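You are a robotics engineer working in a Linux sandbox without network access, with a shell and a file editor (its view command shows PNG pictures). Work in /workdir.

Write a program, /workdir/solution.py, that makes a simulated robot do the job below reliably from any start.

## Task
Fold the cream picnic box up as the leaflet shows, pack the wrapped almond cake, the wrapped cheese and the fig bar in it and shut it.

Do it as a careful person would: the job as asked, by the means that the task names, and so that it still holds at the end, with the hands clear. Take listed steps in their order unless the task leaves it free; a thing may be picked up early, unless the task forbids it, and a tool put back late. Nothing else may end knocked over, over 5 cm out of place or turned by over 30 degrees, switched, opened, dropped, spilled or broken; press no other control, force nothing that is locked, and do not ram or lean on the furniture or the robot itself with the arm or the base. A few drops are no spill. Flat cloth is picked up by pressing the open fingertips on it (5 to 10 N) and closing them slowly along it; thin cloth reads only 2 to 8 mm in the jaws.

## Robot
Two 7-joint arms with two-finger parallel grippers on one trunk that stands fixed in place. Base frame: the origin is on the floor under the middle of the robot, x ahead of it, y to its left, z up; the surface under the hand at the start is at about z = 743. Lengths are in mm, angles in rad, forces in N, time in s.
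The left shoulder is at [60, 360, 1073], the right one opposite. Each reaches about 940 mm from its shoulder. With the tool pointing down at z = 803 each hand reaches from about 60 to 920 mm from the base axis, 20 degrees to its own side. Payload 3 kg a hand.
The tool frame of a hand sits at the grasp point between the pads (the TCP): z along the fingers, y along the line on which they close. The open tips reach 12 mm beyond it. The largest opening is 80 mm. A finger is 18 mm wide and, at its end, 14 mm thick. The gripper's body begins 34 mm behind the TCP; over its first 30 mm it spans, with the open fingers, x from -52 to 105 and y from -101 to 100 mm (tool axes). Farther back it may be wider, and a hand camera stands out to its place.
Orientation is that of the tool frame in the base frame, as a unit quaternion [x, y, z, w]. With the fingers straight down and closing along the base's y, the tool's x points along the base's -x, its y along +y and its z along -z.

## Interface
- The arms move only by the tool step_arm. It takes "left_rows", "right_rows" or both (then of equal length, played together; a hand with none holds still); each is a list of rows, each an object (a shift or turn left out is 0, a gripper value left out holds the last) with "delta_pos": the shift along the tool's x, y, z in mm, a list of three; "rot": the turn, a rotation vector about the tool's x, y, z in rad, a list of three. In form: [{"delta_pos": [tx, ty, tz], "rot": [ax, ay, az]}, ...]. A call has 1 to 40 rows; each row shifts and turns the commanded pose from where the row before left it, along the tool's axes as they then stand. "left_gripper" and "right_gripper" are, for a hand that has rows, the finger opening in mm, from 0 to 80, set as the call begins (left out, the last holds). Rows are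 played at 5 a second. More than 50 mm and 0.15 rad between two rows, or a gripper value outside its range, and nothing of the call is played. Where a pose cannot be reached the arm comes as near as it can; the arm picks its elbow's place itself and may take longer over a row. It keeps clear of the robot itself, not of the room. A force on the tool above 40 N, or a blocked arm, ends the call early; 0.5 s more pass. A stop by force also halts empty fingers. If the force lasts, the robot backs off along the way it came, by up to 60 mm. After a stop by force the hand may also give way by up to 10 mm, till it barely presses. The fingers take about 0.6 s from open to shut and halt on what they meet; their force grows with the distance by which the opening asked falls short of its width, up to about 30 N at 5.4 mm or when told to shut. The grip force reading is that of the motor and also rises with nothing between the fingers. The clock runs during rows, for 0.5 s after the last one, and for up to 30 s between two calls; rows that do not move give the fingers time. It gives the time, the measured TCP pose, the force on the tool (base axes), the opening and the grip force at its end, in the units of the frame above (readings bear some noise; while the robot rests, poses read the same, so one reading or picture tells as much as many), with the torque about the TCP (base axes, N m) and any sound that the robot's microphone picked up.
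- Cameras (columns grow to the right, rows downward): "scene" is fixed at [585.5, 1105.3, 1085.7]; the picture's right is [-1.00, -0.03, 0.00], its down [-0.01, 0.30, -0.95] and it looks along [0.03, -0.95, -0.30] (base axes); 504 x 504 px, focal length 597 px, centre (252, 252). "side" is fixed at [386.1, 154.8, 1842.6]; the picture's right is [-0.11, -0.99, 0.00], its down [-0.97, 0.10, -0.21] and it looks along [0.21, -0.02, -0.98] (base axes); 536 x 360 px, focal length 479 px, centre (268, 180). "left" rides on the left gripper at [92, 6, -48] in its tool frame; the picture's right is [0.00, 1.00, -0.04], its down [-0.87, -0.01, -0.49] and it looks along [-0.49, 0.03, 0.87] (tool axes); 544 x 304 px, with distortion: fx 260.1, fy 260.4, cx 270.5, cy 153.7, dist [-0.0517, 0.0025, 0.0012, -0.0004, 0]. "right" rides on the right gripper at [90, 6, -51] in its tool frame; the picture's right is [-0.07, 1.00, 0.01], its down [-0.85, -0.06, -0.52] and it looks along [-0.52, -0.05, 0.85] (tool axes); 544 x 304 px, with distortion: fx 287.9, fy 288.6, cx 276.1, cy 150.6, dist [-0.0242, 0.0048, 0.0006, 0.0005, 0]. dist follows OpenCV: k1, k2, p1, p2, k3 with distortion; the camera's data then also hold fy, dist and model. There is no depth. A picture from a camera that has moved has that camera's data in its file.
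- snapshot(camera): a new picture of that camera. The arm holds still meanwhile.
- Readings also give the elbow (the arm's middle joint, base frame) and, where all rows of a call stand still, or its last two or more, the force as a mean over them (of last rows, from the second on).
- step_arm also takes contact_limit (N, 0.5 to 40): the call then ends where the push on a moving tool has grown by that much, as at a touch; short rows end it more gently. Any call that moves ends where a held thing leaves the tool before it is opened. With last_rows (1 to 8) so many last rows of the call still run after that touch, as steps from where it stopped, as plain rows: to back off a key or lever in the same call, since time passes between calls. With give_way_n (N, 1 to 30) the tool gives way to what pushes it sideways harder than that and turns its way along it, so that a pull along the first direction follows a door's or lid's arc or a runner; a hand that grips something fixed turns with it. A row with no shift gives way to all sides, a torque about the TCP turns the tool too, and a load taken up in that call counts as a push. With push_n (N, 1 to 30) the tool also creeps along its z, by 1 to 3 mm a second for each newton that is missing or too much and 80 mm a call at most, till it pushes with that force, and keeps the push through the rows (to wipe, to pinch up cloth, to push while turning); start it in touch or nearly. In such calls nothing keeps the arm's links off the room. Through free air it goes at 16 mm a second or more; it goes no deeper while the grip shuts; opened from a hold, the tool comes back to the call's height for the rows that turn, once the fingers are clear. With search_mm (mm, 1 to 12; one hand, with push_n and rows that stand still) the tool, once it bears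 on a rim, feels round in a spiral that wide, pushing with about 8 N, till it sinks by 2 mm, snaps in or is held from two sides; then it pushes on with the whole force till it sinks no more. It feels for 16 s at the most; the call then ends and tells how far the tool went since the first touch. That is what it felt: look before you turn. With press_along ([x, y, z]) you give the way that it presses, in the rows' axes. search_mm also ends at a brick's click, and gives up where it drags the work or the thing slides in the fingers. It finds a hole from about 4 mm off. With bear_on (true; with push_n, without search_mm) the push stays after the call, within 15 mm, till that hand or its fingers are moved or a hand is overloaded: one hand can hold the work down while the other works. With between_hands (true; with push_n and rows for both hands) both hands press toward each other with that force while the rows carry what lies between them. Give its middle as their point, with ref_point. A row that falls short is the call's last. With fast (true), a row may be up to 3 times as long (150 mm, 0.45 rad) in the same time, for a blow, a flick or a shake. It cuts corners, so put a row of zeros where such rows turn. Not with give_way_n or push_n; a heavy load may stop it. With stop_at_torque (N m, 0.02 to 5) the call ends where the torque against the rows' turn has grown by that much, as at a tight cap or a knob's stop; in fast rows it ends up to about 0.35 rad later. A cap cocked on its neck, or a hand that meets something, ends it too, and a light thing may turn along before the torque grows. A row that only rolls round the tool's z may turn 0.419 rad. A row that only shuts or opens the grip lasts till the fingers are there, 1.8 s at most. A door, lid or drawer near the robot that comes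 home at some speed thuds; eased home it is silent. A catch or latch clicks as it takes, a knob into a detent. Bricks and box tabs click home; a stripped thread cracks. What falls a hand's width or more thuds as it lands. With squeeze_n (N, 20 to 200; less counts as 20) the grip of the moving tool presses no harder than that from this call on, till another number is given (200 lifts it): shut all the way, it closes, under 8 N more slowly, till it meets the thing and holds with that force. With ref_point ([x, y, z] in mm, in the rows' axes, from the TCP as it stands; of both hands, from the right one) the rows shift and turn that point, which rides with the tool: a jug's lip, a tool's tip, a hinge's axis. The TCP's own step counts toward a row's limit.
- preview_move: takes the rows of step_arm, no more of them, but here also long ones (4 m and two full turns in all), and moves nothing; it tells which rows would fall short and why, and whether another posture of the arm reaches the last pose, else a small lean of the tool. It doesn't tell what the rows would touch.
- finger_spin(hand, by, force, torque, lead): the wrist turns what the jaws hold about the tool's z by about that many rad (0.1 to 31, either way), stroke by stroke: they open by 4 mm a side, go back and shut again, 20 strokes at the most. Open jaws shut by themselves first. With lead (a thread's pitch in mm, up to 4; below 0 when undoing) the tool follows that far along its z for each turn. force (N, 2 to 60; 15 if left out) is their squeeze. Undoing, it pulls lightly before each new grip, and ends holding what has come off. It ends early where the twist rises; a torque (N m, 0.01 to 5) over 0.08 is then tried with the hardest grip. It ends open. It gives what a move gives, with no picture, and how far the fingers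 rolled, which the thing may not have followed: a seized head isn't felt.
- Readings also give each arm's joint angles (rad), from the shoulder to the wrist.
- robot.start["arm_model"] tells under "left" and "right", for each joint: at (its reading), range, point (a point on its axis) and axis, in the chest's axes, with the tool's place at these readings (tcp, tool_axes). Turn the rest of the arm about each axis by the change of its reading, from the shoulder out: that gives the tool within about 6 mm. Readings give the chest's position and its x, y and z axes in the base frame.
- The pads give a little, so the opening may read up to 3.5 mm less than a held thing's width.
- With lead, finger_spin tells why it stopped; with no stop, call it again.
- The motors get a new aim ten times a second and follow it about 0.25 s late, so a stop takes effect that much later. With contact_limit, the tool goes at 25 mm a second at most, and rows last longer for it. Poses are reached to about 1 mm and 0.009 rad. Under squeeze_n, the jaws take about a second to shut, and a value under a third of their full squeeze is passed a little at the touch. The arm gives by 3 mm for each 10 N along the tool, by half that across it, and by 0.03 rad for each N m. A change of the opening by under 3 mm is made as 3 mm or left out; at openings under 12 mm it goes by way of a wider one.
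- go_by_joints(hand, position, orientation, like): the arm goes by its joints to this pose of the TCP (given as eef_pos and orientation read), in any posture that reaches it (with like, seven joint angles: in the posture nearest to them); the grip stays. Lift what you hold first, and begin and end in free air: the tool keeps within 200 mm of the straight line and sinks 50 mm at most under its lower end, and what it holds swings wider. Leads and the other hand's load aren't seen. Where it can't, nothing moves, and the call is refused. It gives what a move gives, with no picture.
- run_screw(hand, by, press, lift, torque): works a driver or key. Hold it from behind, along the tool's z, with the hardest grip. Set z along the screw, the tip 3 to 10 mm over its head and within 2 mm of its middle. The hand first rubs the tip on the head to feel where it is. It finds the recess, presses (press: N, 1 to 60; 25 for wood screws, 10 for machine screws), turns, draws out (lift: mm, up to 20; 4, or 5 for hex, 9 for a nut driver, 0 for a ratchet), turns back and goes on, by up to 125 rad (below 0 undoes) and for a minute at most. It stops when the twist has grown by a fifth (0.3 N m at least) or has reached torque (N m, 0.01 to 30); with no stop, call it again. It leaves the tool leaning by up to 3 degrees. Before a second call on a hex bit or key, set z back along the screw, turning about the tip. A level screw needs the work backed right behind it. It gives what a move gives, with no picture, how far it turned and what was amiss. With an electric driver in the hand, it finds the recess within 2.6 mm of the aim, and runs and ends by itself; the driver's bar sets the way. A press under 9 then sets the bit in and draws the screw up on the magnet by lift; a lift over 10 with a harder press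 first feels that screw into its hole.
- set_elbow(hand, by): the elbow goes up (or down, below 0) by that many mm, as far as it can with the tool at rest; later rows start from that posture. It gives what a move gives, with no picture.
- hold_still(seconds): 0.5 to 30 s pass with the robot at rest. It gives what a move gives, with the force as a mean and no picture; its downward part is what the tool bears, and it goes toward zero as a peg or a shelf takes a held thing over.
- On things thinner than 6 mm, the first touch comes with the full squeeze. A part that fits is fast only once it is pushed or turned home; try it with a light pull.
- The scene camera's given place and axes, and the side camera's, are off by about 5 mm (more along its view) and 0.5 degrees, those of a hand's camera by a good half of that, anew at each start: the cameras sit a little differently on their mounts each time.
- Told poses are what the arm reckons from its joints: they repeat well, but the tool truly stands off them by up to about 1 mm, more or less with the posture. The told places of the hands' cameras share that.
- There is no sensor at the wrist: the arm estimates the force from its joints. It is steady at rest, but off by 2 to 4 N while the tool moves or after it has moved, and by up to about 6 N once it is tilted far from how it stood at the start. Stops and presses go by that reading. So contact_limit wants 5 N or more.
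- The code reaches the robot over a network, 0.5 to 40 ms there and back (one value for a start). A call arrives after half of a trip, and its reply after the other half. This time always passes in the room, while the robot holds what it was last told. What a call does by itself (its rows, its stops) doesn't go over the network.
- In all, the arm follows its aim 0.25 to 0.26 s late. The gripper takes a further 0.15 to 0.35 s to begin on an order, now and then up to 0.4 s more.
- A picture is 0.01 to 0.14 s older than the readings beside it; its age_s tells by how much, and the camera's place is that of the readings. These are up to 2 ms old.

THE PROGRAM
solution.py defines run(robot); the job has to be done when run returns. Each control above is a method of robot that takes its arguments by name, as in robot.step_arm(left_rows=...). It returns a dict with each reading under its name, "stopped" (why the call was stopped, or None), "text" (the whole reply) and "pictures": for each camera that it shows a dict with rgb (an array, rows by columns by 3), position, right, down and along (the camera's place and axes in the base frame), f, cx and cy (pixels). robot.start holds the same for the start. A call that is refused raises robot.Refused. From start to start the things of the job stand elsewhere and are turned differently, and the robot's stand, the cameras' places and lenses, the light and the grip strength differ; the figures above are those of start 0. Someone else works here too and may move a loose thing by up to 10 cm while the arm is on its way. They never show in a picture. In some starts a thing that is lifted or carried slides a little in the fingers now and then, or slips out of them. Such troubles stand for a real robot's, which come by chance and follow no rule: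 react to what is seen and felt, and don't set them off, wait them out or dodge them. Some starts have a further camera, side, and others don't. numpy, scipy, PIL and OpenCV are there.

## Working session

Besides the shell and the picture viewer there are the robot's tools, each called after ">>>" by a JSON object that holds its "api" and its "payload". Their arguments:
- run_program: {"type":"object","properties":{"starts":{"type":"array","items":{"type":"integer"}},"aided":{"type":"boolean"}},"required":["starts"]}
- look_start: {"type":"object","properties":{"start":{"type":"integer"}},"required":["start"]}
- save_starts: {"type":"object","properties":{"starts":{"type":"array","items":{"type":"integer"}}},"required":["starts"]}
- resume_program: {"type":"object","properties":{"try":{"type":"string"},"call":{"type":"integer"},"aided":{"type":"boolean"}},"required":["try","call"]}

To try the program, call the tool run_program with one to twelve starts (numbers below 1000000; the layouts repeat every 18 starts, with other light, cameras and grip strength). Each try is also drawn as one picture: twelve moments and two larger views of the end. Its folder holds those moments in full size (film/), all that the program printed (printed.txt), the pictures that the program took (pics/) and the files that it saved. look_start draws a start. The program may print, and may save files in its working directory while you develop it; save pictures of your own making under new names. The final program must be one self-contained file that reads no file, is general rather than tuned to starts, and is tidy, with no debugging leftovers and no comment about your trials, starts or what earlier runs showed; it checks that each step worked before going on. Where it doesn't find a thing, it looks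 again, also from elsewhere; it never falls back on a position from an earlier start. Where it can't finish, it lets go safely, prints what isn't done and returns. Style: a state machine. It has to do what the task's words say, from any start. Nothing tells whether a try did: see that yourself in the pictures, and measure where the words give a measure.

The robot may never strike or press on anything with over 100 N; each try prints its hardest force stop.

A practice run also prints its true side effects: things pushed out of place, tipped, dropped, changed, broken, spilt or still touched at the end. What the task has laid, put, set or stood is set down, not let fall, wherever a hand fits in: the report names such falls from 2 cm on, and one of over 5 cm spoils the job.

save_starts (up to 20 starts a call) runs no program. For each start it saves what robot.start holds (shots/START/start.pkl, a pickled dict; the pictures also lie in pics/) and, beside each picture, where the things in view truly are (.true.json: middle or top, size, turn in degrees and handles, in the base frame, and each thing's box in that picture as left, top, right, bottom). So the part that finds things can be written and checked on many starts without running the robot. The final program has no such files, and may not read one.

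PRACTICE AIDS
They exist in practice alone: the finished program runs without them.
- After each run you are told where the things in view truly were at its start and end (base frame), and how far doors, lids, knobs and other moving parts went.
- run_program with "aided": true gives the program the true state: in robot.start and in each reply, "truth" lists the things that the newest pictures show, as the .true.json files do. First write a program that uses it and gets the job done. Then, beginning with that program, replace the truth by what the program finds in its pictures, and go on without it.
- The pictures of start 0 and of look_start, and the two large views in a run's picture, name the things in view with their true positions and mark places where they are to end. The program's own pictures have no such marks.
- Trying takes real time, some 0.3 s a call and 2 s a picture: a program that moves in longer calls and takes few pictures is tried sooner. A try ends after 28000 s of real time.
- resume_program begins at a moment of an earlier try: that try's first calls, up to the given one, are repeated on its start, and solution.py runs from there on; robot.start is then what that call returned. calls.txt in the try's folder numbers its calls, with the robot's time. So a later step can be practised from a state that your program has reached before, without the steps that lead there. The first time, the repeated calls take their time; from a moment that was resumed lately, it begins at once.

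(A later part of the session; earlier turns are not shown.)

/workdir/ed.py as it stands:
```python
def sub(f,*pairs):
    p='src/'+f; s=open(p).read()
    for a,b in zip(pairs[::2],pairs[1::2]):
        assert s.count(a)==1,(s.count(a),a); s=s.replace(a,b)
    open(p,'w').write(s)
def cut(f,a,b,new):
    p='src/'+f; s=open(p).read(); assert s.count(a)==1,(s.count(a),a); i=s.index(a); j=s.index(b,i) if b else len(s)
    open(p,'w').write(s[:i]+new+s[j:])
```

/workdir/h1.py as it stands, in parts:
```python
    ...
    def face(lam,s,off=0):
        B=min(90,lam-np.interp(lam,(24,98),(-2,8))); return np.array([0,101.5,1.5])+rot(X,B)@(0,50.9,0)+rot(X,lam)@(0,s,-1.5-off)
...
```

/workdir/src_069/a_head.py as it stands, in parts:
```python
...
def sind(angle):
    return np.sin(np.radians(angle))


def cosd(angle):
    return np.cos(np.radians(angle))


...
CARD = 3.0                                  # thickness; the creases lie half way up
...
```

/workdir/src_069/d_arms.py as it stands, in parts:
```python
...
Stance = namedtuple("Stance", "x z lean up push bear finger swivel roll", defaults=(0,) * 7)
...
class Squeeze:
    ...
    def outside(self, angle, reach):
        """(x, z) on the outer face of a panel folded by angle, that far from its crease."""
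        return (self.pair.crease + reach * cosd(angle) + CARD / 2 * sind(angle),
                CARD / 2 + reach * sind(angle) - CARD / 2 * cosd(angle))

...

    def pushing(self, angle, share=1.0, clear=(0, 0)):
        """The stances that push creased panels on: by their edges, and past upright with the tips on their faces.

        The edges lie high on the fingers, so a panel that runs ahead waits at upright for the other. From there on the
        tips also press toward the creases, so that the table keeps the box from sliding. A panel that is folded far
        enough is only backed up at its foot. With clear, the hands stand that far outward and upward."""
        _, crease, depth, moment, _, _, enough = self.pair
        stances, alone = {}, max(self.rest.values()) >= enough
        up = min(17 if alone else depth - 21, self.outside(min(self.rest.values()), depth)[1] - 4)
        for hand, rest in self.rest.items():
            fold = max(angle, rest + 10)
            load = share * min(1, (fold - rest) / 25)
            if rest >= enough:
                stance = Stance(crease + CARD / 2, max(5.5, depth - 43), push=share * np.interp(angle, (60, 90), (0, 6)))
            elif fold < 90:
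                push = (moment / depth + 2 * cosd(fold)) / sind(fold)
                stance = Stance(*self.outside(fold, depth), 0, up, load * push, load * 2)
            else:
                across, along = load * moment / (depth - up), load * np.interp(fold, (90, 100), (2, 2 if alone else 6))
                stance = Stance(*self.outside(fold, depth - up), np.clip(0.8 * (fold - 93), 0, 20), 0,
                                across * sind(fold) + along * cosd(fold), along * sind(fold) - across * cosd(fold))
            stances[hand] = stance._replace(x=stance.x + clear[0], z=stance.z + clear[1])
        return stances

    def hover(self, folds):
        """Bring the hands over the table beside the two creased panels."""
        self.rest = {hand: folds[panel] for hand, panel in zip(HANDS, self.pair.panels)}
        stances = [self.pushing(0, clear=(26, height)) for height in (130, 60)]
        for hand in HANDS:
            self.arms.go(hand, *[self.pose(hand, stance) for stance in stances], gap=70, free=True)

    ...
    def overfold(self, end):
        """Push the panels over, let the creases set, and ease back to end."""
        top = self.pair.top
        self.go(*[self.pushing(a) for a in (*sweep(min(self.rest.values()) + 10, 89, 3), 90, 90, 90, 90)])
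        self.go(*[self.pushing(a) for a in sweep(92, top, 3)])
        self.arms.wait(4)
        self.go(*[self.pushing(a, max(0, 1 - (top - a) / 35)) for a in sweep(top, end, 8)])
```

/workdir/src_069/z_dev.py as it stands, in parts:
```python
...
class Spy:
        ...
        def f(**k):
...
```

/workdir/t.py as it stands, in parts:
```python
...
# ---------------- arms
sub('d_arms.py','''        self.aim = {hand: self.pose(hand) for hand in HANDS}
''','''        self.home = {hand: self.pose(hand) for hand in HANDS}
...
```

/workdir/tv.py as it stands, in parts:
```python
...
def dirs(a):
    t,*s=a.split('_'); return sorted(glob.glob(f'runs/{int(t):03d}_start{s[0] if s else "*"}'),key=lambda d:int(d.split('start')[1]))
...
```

```bash
cd /workdir && python3 - <<'EOF'
from ed import *
cut('d_arms.py','    def pushing(self, angle, share=1.0, clear=(0, 0)):','    def hover(self, folds):','''    def pushing(self, angle, share=1.0, clear=(0, 0)):
        """The stances that push both creased panels upright by their edges, and one on with the tips on its face.

        The edges lie high on the fingers, so a panel that runs ahead waits at upright for the other. From there on the
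        panel that was folded further is only backed up at its foot. With clear, the hands stand that far outward and
        upward."""
        _, crease, depth, moment, _, _, enough = self.pair
        stances, backing = {}, max(self.rest, key=self.rest.get)
        done = self.rest[backing] >= enough
        up = min(17 if done else depth - 21, self.outside(min(self.rest.values()), depth)[1] - 4)
        for hand, rest in self.rest.items():
            fold = max(angle, rest + 10)
            load = share * min(1, (fold - rest) / 25)
            if hand == backing and (done or angle >= 90):
                stance = Stance(crease + CARD / 2, max(5.5, depth - 43), push=share * np.interp(angle, (60, 90), (0, 7)))
            elif fold < 90:
                push = (moment / depth + 2 * cosd(fold)) / sind(fold)
                stance = Stance(*self.outside(fold, depth), 0, up, load * push, load * 2)
            else:
                across, along = load * moment / (depth - up), load * 2
                stance = Stance(*self.outside(fold, depth - up), np.clip(0.8 * (fold - 93), 0, 20), 0,
                                across * sind(fold) + along * cosd(fold), along * sind(fold) - across * cosd(fold))
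            stances[hand] = stance._replace(x=stance.x + clear[0], z=stance.z + clear[1])
        return stances

''')
sub('d_arms.py','''        """Push the panels over, let the creases set, and ease back to end."""''','''        """Push a panel over, let its crease set, and ease back to end."""''',
'''89, 3), 90, 90, 90, 90)])''','''89, 3), 90, 90)], step=4)''')
EOF
python3 mk.py stop=find_food
cat > sv.py <<'EOF'
from tv import *
for d in dirs(sys.argv[1]):
    T=load(d); C=[e for e in T if e['kind']=='call' and e['name']!='snapshot']
    for i,e in enumerate(C):
        if e['stack'][0][0]==sys.argv[2] and e['name']=='hold_still':
            o=[d[14:]]; a,b=('R','L') if 'sides' in sys.argv[2] else ('RW','LW')
            o.append(f"{C[i-5]['W'][a]:.0f}/{C[i-5]['W'][b]:.0f}")
            for c in (C[i-2],e):
                W=c['W']; l=c['last']; B=Rot.from_euler('z',c['box'][1],degrees=True).as_matrix()
                P=[(np.array(l[h+'_eef_pos'])+Rot.from_quat(l[h+'_orientation']).apply((s*8.6,0,12))-c['box'][0])@B for h,s in(('left',1),('right',-1))]
                F=[np.array(l[h+'_ft_force'])@B for h in('left','right')]
                o.append(f"| {W[a]:.0f}/{W[b]:.0f} dx{((W['box'][:3]-c['box'][0])@B)[0]:.0f} "+' '.join(f"{abs(p[0]):.0f},{p[2]:.0f}F{abs(f[0]):.0f},{f[2]:.0f}" for p,f in zip(P,F)))
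            W=C[min(i+5,len(C)-1)]['W']; print(*o,f"> {W[a]:.0f}/{W[b]:.0f}")
EOF
```

```text
1554 lines
```

>>> {"api": "run_program", "payload": {"starts": [4009,3007,3008], "aided": true}}

```text
start 4009: the program ran to its end; ended at 661 s after 312 calls; force stops 0; side effects: none; picture: runs/074_start4009/film.png
truly, at the start (base frame, mm): cream picnic box middle [675.0, 243.0, 738.0], turned 18.0 degrees; wrapped almond cake middle [669.0, -98.0, 759.0], turned -37.0 degrees; cream picnic box inside top [675.0, 244.0, 740.0], turned 18.0 degrees; wrapped cheese middle [644.0, -168.0, 757.0], turned 147.0 degrees; fig bar middle [592.0, -243.0, 757.0], turned -28.0 degrees; cream picnic box left side middle [559.0, 206.0, 738.0], turned to 0.0 degrees (shut 90.0, open 0.0); cream picnic box left back ear middle [521.0, 327.0, 738.0], turned to 0.0 degrees (shut 90.0, open 0.0); cream picnic box back wall middle [637.0, 364.0, 738.0], turned to -0.0 degrees (shut 90.0, open 0.0); cream picnic box left front ear middle [597.0, 84.0, 738.0], turned to -0.0 degrees (shut 90.0, open 0.0); cream picnic box front wall middle [714.0, 121.0, 738.0], turned to -0.0 degrees (shut 90.0, open 0.0); cream picnic box right side middle [792.0, 279.0, 738.0], turned to 0.0 degrees (shut 90.0, open 0.0); cream picnic box right back ear middle [753.0, 400.0, 738.0], turned to 0.0 degrees (shut 90.0, open 0.0); cream picnic box left lid wing middle [492.0, 450.0, 738.0], turned to 0.0 degrees (shut 90.0, open 0.0); cream picnic box lid middle [600.0, 480.0, 738.0], turned to 0.0 degrees (shut 90.0, open 0.0); cream picnic box wall top middle [722.0, 94.0, 738.0], turned to -0.0 degrees (shut 90.0, open 0.0); cream picnic box inner wall middle [731.0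, 67.0, 738.0], turned to 0.0 degrees (shut 90.0, open 0.0)
truly, at the end (base frame, mm): cream picnic box middle [565.0, 134.0, 738.0], turned 34.0 degrees; wrapped almond cake middle [669.0, -98.0, 759.0], turned -37.0 degrees; cream picnic box inside top [564.0, 136.0, 740.0], turned 34.0 degrees; wrapped cheese middle [644.0, -168.0, 757.0], turned 147.0 degrees; fig bar middle [592.0, -243.0, 757.0], turned -28.0 degrees; cream picnic box lid flap middle [376.0, 413.0, 842.0], turned to 54.1 degrees (shut 90.0, open 0.0); cream picnic box wall top middle [620.0, 53.0, 790.0], turned to 80.7 degrees (shut 90.0, open 0.0); cream picnic box inner wall middle [618.0, 56.0, 766.0], turned to 98.4 degrees (shut 90.0, open 0.0); cream picnic box front wall middle [622.0, 50.0, 764.0], turned to 89.5 degrees (shut 90.0, open 0.0); cream picnic box left front ear middle [564.0, 15.0, 765.0], turned to 89.6 degrees (shut 90.0, open 0.0); cream picnic box right lid wing middle [508.0, 382.0, 810.0], turned to 91.0 degrees (shut 90.0, open 0.0); cream picnic box left side middle [485.0, 80.0, 764.0], turned to 88.8 degrees (shut 90.0, open 0.0); cream picnic box right front ear middle [676.0, 91.0, 764.0], turned to 89.6 degrees (shut 90.0, open 0.0); cream picnic box lid middle [430.0, 333.0, 789.0], turned to -2.0 degrees (shut 90.0, open 0.0); cream picnic box right side middle [645.0, 189.0, 764.0], turned to 89.1 degrees (shut 90.0, open 0.0); cream picnic box left back ear middle [454.0, 176.0, 765.0], turned to 92.0 degrees (shut 90.0, open 0.0)
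truly, parts that move: cream picnic box left side turns from 90 (shut) to 0 (open) degrees: 0 at the start, 0 to 134.6 on the way, 88.8 at the end; cream picnic box left back ear turns from 90 (shut) to 0 (open) degrees: 0 at the start, -0.5 to 160.7 on the way, 92 at the end; cream picnic box back wall turns from 90 (shut) to 0 (open) degrees: -0 at the start, -1.3 to 28 on the way, 21.5 at the end; cream picnic box left front ear turns from 90 (shut) to 0 (open) degrees: -0 at the start, -0.5 to 125.7 on the way, 89.6 at the end; cream picnic box front wall turns from 90 (shut) to 0 (open) degrees: -0 at the start, -0.1 to 90.9 on the way, 89.5 at the end; cream picnic box right side turns from 90 (shut) to 0 (open) degrees: 0 at the start, 0 to 135.5 on the way, 89.1 at the end; cream picnic box right back ear turns from 90 (shut) to 0 (open) degrees: 0 at the start, -1.5 to 161.6 on the way, 92.6 at the end; cream picnic box left lid wing turns from 90 (shut) to 0 (open) degrees: 0 at the start, 0 to 171.7 on the way, 103 at the end

start 3007: the program ran to its end; ended at 582 s after 283 calls; force stops 1, the hardest at 40 N; side effects: none; picture: runs/074_start3007/film.png
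truly, at the start (base frame, mm): cream picnic box middle [617.0, 280.0, 751.0], turned 8.0 degrees; wrapped almond cake middle [674.0, -123.0, 771.0], turned 47.0 degrees; cream picnic box inside top [617.0, 282.0, 752.0], turned 8.0 degrees; wrapped cheese middle [594.0, -99.0, 770.0], turned -101.0 degrees; fig bar middle [744.0, -165.0, 770.0], turned -103.0 degrees; picnic serving board middle [667.0, -130.0, 755.0], turned 74.0 degrees; cream picnic box left back ear middle [479.0, 389.0, 751.0], turned to 0.0 degrees (shut 90.0, open 0.0); cream picnic box left side middle [496.0, 264.0, 751.0], turned to 0.0 degrees (shut 90.0, open 0.0); cream picnic box back wall middle [600.0, 406.0, 751.0], turned to -0.0 degrees (shut 90.0, open 0.0); cream picnic box left lid wing middle [472.0, 516.0, 751.0], turned to 0.0 degrees (shut 90.0, open 0.0); cream picnic box lid middle [584.0, 527.0, 751.0], turned to 0.0 degrees (shut 90.0, open 0.0); cream picnic box left front ear middle [513.0, 137.0, 751.0], turned to -0.0 degrees (shut 90.0, open 0.0); cream picnic box right back ear middle [721.0, 422.0, 751.0], turned to 0.0 degrees (shut 90.0, open 0.0); cream picnic box front wall middle [634.0, 154.0, 751.0], turned to -0.0 degrees (shut 90.0, open 0.0); cream picnic box right side middle [738.0, 296.0, 751.0], turned to 0.0 degrees (shut 90.0, open 0.0); cream picnic box wall top middle [638.0, 125.0, 751.0], turned to -0.0 degrees (shut 90.0, open 0.0)
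truly, at the end (base frame, mm): cream picnic box middle [588.0, 149.0, 751.0], turned 30.0 degrees; wrapped almond cake middle [674.0, -123.0, 771.0], turned 47.0 degrees; cream picnic box inside top [587.0, 150.0, 752.0], turned 30.0 degrees; wrapped cheese middle [594.0, -99.0, 770.0], turned -101.0 degrees; fig bar middle [744.0, -165.0, 770.0], turned -103.0 degrees; cream picnic box wall top middle [637.0, 64.0, 803.0], turned to 79.2 degrees (shut 90.0, open 0.0); cream picnic box lid flap middle [416.0, 446.0, 839.0], turned to 54.7 degrees (shut 90.0, open 0.0); cream picnic box inner wall middle [636.0, 67.0, 778.0], turned to 99.9 degrees (shut 90.0, open 0.0); cream picnic box right lid wing middle [546.0, 403.0, 813.0], turned to 92.5 degrees (shut 90.0, open 0.0); cream picnic box left front ear middle [579.0, 30.0, 777.0], turned to 89.6 degrees (shut 90.0, open 0.0); cream picnic box front wall middle [639.0, 61.0, 777.0], turned to 89.5 degrees (shut 90.0, open 0.0); cream picnic box left side middle [504.0, 100.0, 777.0], turned to 88.7 degrees (shut 90.0, open 0.0); cream picnic box right front ear middle [696.0, 98.0, 777.0], turned to 89.6 degrees (shut 90.0, open 0.0); cream picnic box lid middle [466.0, 359.0, 793.0], turned to -2.0 degrees (shut 90.0, open 0.0); cream picnic box right side middle [672.0, 198.0, 777.0], turned to 89.0 degrees (shut 90.0, open 0.0); cream picnic box left back ear middle [480.0, 199.0, 777.0], turned to 91.2 degrees (shut 90.0, open 0.0)
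truly, parts that move: cream picnic box left back ear turns from 90 (shut) to 0 (open) degrees: 0 at the start, -0.5 to 159.6 on the way, 91.2 at the end; cream picnic box left side turns from 90 (shut) to 0 (open) degrees: 0 at the start, 0 to 134.6 on the way, 88.7 at the end; cream picnic box back wall turns from 90 (shut) to 0 (open) degrees: -0 at the start, -1 to 27.5 on the way, 17.7 at the end; cream picnic box left lid wing turns from 90 (shut) to 0 (open) degrees: 0 at the start, -0.1 to 156.1 on the way, 90.5 at the end; cream picnic box lid turns from 90 (shut) to 0 (open) degrees: 0 at the start, -5.3 to 11.7 on the way, -2 at the end; cream picnic box left front ear turns from 90 (shut) to 0 (open) degrees: -0 at the start, -0.5 to 129.9 on the way, 89.6 at the end; cream picnic box right back ear turns from 90 (shut) to 0 (open) degrees: 0 at the start, -1.6 to 160.4 on the way, 92.2 at the end; cream picnic box front wall turns from 90 (shut) to 0 (open) degrees: -0 at the start, -0 to 91.1 on the way, 89.5 at the end
raise_wings: stopped in row 23 (left hand): the force on the tool passed its limit at 40 N (the readings are from after the stop); the commanded pose is now the measured one

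start 3008: the program ran to its end; ended at 583 s after 282 calls; force stops 0; side effects: none; picture: runs/074_start3008/film.png
truly, at the start (base frame, mm): cream picnic box middle [593.0, 171.0, 748.0], turned 9.0 degrees; wrapped almond cake middle [553.0, -179.0, 767.0], turned 14.0 degrees; cream picnic box inside top [592.0, 172.0, 749.0], turned 9.0 degrees; wrapped cheese middle [643.0, -174.0, 767.0], turned -87.0 degrees; fig bar middle [727.0, -145.0, 765.0], turned 78.0 degrees; cream picnic box back wall middle [572.0, 296.0, 748.0], turned to -0.0 degrees (shut 90.0, open 0.0); cream picnic box right back ear middle [693.0, 315.0, 748.0], turned to 0.0 degrees (shut 90.0, open 0.0); picnic serving board middle [638.0, -172.0, 752.0], turned 95.0 degrees; cream picnic box right side middle [713.0, 190.0, 748.0], turned to 0.0 degrees (shut 90.0, open 0.0); cream picnic box lid middle [553.0, 417.0, 748.0], turned to 0.0 degrees (shut 90.0, open 0.0); cream picnic box right lid wing middle [663.0, 438.0, 748.0], turned to 0.0 degrees (shut 90.0, open 0.0); cream picnic box left back ear middle [452.0, 276.0, 748.0], turned to 0.0 degrees (shut 90.0, open 0.0); cream picnic box left side middle [472.0, 151.0, 748.0], turned to 0.0 degrees (shut 90.0, open 0.0); cream picnic box left lid wing middle [441.0, 402.0, 748.0], turned to 0.0 degrees (shut 90.0, open 0.0); cream picnic box front wall middle [613.0, 45.0, 748.0], turned to -0.0 degrees (shut 90.0, open 0.0); cream picnic box inner wall middle [622.0, -11.0, 748.0], turned to 0.0 degrees (shut 90.0, open 0.0)
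truly, at the end (base frame, mm): cream picnic box middle [558.0, 140.0, 748.0], turned 34.0 degrees; wrapped almond cake middle [553.0, -179.0, 767.0], turned 14.0 degrees; cream picnic box inside top [557.0, 142.0, 749.0], turned 34.0 degrees; wrapped cheese middle [643.0, -174.0, 767.0], turned -87.0 degrees; fig bar middle [727.0, -145.0, 765.0], turned 78.0 degrees; cream picnic box wall top middle [612.0, 58.0, 799.0], turned to 79.7 degrees (shut 90.0, open 0.0); cream picnic box lid flap middle [370.0, 423.0, 846.0], turned to 53.8 degrees (shut 90.0, open 0.0); cream picnic box inner wall middle [610.0, 62.0, 775.0], turned to 99.4 degrees (shut 90.0, open 0.0); cream picnic box front wall middle [614.0, 56.0, 773.0], turned to 89.5 degrees (shut 90.0, open 0.0); cream picnic box left front ear middle [556.0, 21.0, 774.0], turned to 89.6 degrees (shut 90.0, open 0.0); cream picnic box right lid wing middle [502.0, 389.0, 816.0], turned to 92.9 degrees (shut 90.0, open 0.0); cream picnic box right front ear middle [669.0, 96.0, 774.0], turned to 89.6 degrees (shut 90.0, open 0.0); cream picnic box left side middle [477.0, 87.0, 773.0], turned to 88.8 degrees (shut 90.0, open 0.0); cream picnic box lid middle [424.0, 341.0, 796.0], turned to -2.0 degrees (shut 90.0, open 0.0); cream picnic box right side middle [639.0, 194.0, 773.0], turned to 88.7 degrees (shut 90.0, open 0.0); cream picnic box left back ear middle [447.0, 184.0, 774.0], turned to 91.7 degrees (shut 90.0, open 0.0)
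truly, parts that move: cream picnic box back wall turns from 90 (shut) to 0 (open) degrees: -0 at the start, -0.8 to 30.3 on the way, 20.4 at the end; cream picnic box right back ear turns from 90 (shut) to 0 (open) degrees: 0 at the start, -1.2 to 162.4 on the way, 93.4 at the end; cream picnic box right side turns from 90 (shut) to 0 (open) degrees: 0 at the start, 0 to 135.2 on the way, 88.7 at the end; cream picnic box lid turns from 90 (shut) to 0 (open) degrees: 0 at the start, -5.6 to 11.2 on the way, -2 at the end; cream picnic box right lid wing turns from 90 (shut) to 0 (open) degrees: 0 at the start, 0 to 160 on the way, 92.9 at the end; cream picnic box left back ear turns from 90 (shut) to 0 (open) degrees: 0 at the start, -2.5 to 160.8 on the way, 91.7 at the end; cream picnic box left side turns from 90 (shut) to 0 (open) degrees: 0 at the start, 0 to 136.2 on the way, 88.8 at the end; cream picnic box left lid wing turns from 90 (shut) to 0 (open) degrees: 0 at the start, 0 to 155.5 on the way, 90 at the end
raise_wings: stopped in row 3 (left hand): the arm was blocked (hand on something outside); the commanded pose is now the measured one
```

```bash
cd /workdir && python3 sv.py 74 raise_sides; python3 sv.py 74 raise_wings; python3 tv.py 74 -q | sed 's/|[a-z_]*@[0-9]* //g'
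```

```text
3007 32/37 | 98/93 dx0 95,29F9,2 97,11F9,4 | 136/93 dx0 78,22F7,5 97,10F8,3 > 78/53
3007 78/53 | 93/97 dx-2 96,8F7,1 96,37F7,1 | 93/135 dx-2 96,8F6,1 74,28F5,3 > 78/77
3008 33/37 | 96/93 dx0 96,30F8,2 98,10F7,4 | 135/93 dx0 79,23F5,5 98,9F7,3 > 78/53
3008 78/53 | 93/100 dx-3 96,9F5,1 95,35F5,2 | 93/136 dx-3 95,9F5,2 75,27F6,4 > 78/78
4009 33/36 | 96/93 dx1 96,30F7,-0 97,11F7,2 | 136/93 dx1 77,23F9,2 97,11F6,1 > 78/54
4009 78/54 | 93/97 dx-2 95,8F7,-1 96,36F6,0 | 93/135 dx-2 95,8F6,-1 75,29F5,2 > 78/78
3007 42/47 | 97/93 dx1 92,22F10,2 93,5F10,3 | 160/93 dx1 74,10F7,5 93,5F8,2 > 93/52
3007 93/52 | 95/98 dx-1 93,5F7,2 91,29F8,1 | 95/156 dx-1 92,4F5,2 68,14F5,4 > 92/90
3008 36/34 | 93/92 dx-2 94,8F8,3 93,23F7,1 | 93/156 dx-2 93,7F5,2 73,12F4,7 > 54/90
3008 54/88 | 102/93 dx1 91,28F6,1 93,4F7,-0 | 160/93 dx2 68,13F4,4 92,4F6,-1 > 93/90
4009 35/35 | 92/92 dx1 94,13F4,22 92,26F9,-1 | 92/152 dx1 94,13F4,22 70,15F1,5 > 53/88
4009 53/88 | 88/111 dx-3 92,22F10,1 93,7F13,2 | 70/170 dx-20 73,9F6,-1 90,9F6,3 > 53/101
4009 53/101 | 88/105 dx-2 93,26F9,1 92,6F9,1 | 70/172 dx-25 68,10F4,-2 90,9F5,2 > 53/103
4009 53/103 | 95/104 dx1 91,26F7,-0 93,7F7,1 | 157/107 dx0 69,13F5,3 92,7F6,2 > 91/103
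074_start3007 F31 [145 STOP row 1 (right hand): the held thing left the tool] [151 heard: click, click] [230 STOP row 23 (left hand): the force on the tool passed its limit at 40 N ] <<raise_wings: stopped in row 23 (left hand): the force on the tool passed its limit at 40 N (the readings are from after the stop); the commanded pose is now the measured one>> [233 SHORT r row 13: the arm would meet the other arm; short by 6.0 mm and 0.0 rad)] [234 SHORT r row 1: the arm would meet the other arm; short by 12.0 mm and 0.0 rad)] END L=89 R=89 LF=90 RF=90 LB=91 RB=92 F=90 T=79 I=100 B=18 Lid=-2 LW=90 RW=92 Fl=55 cake(-62,-278,22) cheese(-119,-217,21) fig(-23,-350,21)
074_start3008 [146 STOP row 2 (right hand): the held thing left the tool] [151 heard: click, click] [249 STOP row 3 (left hand): the arm was blocked (hand on something outside)] <<raise_wings: stopped in row 3 (left hand): the arm was blocked (hand on something outside); the commanded pose is now the measured one>> [252 SHORT r row 16: the arm would meet the other arm; short by 17.0 mm and 0.0 rad] END L=89 R=89 LF=90 RF=90 LB=92 RB=93 F=90 T=80 I=99 B=20 Lid=-2 LW=90 RW=93 Fl=54 cake(-181,-263,21) cheese(-104,-309,21) fig(-18,-331,19)
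074_start4009 [149 heard: click, click] END L=89 R=89 LF=90 RF=90 LB=92 RB=93 F=90 T=81 I=98 B=22 Lid=-2 LW=103 RW=91 Fl=54 cake(-44,-250,23) cheese(-104,-294,21) fig(-189,-327,21)
```

```bash
cd /workdir && cp src_069/d_arms.py src/d_arms.py && diff -r src_069 src; cat mk.py
```

```text
diff -r src_069/b_vision.py src/b_vision.py
5,6c5,7
< # by doubt. Against its background the thing has more of the colour strong and less of the colour weak.
< Model = namedtuple("Model", "outlines thickness place doubt strong weak")
---
> # by doubt. Against its background the thing has more of the colour strong and less of the colour weak, but for the
> # places where it is lettered.
> Model = namedtuple("Model", "outlines thickness place doubt strong weak lettered", defaults=[False])
106c107,110
<         where, steepness = steepest_fall((strong - ratio * weak) / np.max(strong, 1, keepdims=True), offsets)
---
>         colour = (strong - ratio * weak) / np.max(strong, 1, keepdims=True)
>         if self.model.lettered:
>             colour = np.maximum.accumulate(colour[:, ::-1], 1)[:, ::-1]
>         where, steepness = steepest_fall(colour, offsets)
diff -r src_069/c_food.py src/c_food.py
52c52
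<         self.model = Model({name: outline}, height, stretched, 5, *self.COLOURS[name])
---
>         self.model = Model({name: outline}, height, stretched, 5, *self.COLOURS[name], lettered=True)
75a76,78
> 
>     def loose_gap(self):
>         return 2 * self.half_size()[1] + 9
diff -r src_069/e_job.py src/e_job.py
152,153c152,153
<     def pinch(self, hand, approach, grip, gap=40):
<         self.arms.go(hand, approach, gap=gap, free=True)
---
>     def pinch(self, hand, approach, grip):
>         self.arms.go(hand, approach, gap=54, free=True)
253c253
<         if self.short_of(SIDES.panels, SIDES.enough - 5 * (not self.short_of(BACK_EARS, 45))):
---
>         if self.short_of(SIDES.panels, SIDES.enough) and len(self.short_of(BACK_EARS, 30)) == 2:
308,313c308,317
<             """The fingers lean with a free wall, lest they push it upright and drive the ear into the floor. They turn
<             a narrow flank to such a wall, and to the leaflet on the far side."""
<             height, lean = (20, np.interp(angle, (90, 130), (14, 0))) if wall_is_free else (30, 0)
<             x = SIDE_X + (height - CARD) * cosd(wall) + 15 * cosd(angle) - 36 * sind(angle)
<             y = EAR_Y + 36 * cosd(angle) + 15 * sind(angle)
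<             yaw = 15 if wall_is_free else np.interp(angle, (-25, 60), (20, 90)) if sign > 0 else -90
---
>             """The fingers lean with a free wall and slide toward it, lest they push it upright and drive the ear into
>             the floor. They turn a narrow flank to such a wall, and to the leaflet on the far side."""
>             if wall_is_free:
>                 height, yaw = 18, 15
>                 reach, lean = np.interp(angle, (15, 90), (52, 29)), np.interp(angle, (95, 135), (14, 0))
>             else:
>                 height, yaw = 30, np.interp(angle, (-25, 60), (20, 90)) if sign > 0 else -90
>                 reach, lean = 36, 0
>             x = SIDE_X + (height - CARD) * cosd(wall) + 15 * cosd(angle) - reach * sind(angle)
>             y = EAR_Y + reach * cosd(angle) + 15 * sind(angle)
582c586
<         for gap in self.food.width - np.arange(-4.5, deepest, 0.2):
---
>         for gap in np.arange(self.food.loose_gap() - 6, self.food.width - deepest, -0.2):
597c601
<         self.arms.go(RIGHT, food.grip(30), gap=food.width + 11, free=True)
---
>         self.arms.go(RIGHT, food.grip(30), gap=food.loose_gap(), free=True)
616c620
<         self.arms.grip(RIGHT, max(self.arms.gap(RIGHT), self.food.width + 9))
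---
>         self.arms.grip(RIGHT, max(self.arms.gap(RIGHT), self.food.loose_gap()))
623c627
<         self.arms.grip(RIGHT, self.food.width + 9)
---
>         self.arms.grip(RIGHT, self.arms.gap(RIGHT) + 8)
"""mk.py [final] [@try[_start]:state[:k]] [stop=a,b] [as=state] [+extra.py]"""
import sys,glob,pickle,base64
A=sys.argv[1:]; src=''.join(open(f).read() for f in sorted(glob.glob('src/[a-y]_*.py')))
if 'final' not in A:
    res=None; stop=(); force=None; extra=''
    for a in A:
        if a[0]=='@':
            t,st,*k=a[1:].split(':'); t,*s=t.split('_'); d=glob.glob(f'runs/{int(t):03d}_start{s[0] if s else "*"}')[0]
            e=[e for e in pickle.load(open(d+'/trace.pkl','rb')) if e['kind']=='state' and e['state']==st][int(k[0]) if k else 0]
            res=base64.b64encode(e['memory']).decode(); print(d,'call',e['n'])
        if a.startswith('stop='): stop=tuple(a[5:].split(','))
        if a.startswith('as='): force=a[3:]
        if a[0]=='+': extra+=open(a[1:]).read()
    src+=open('src/z_dev.py').read()+f'RESUME={res!r}\nSTOP_AT={stop!r}\nFORCE_STATE={force!r}\n'+extra
compile(src,'solution.py','exec'); open('solution.py','w').write(src); print(len(src.splitlines()),'lines')
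```

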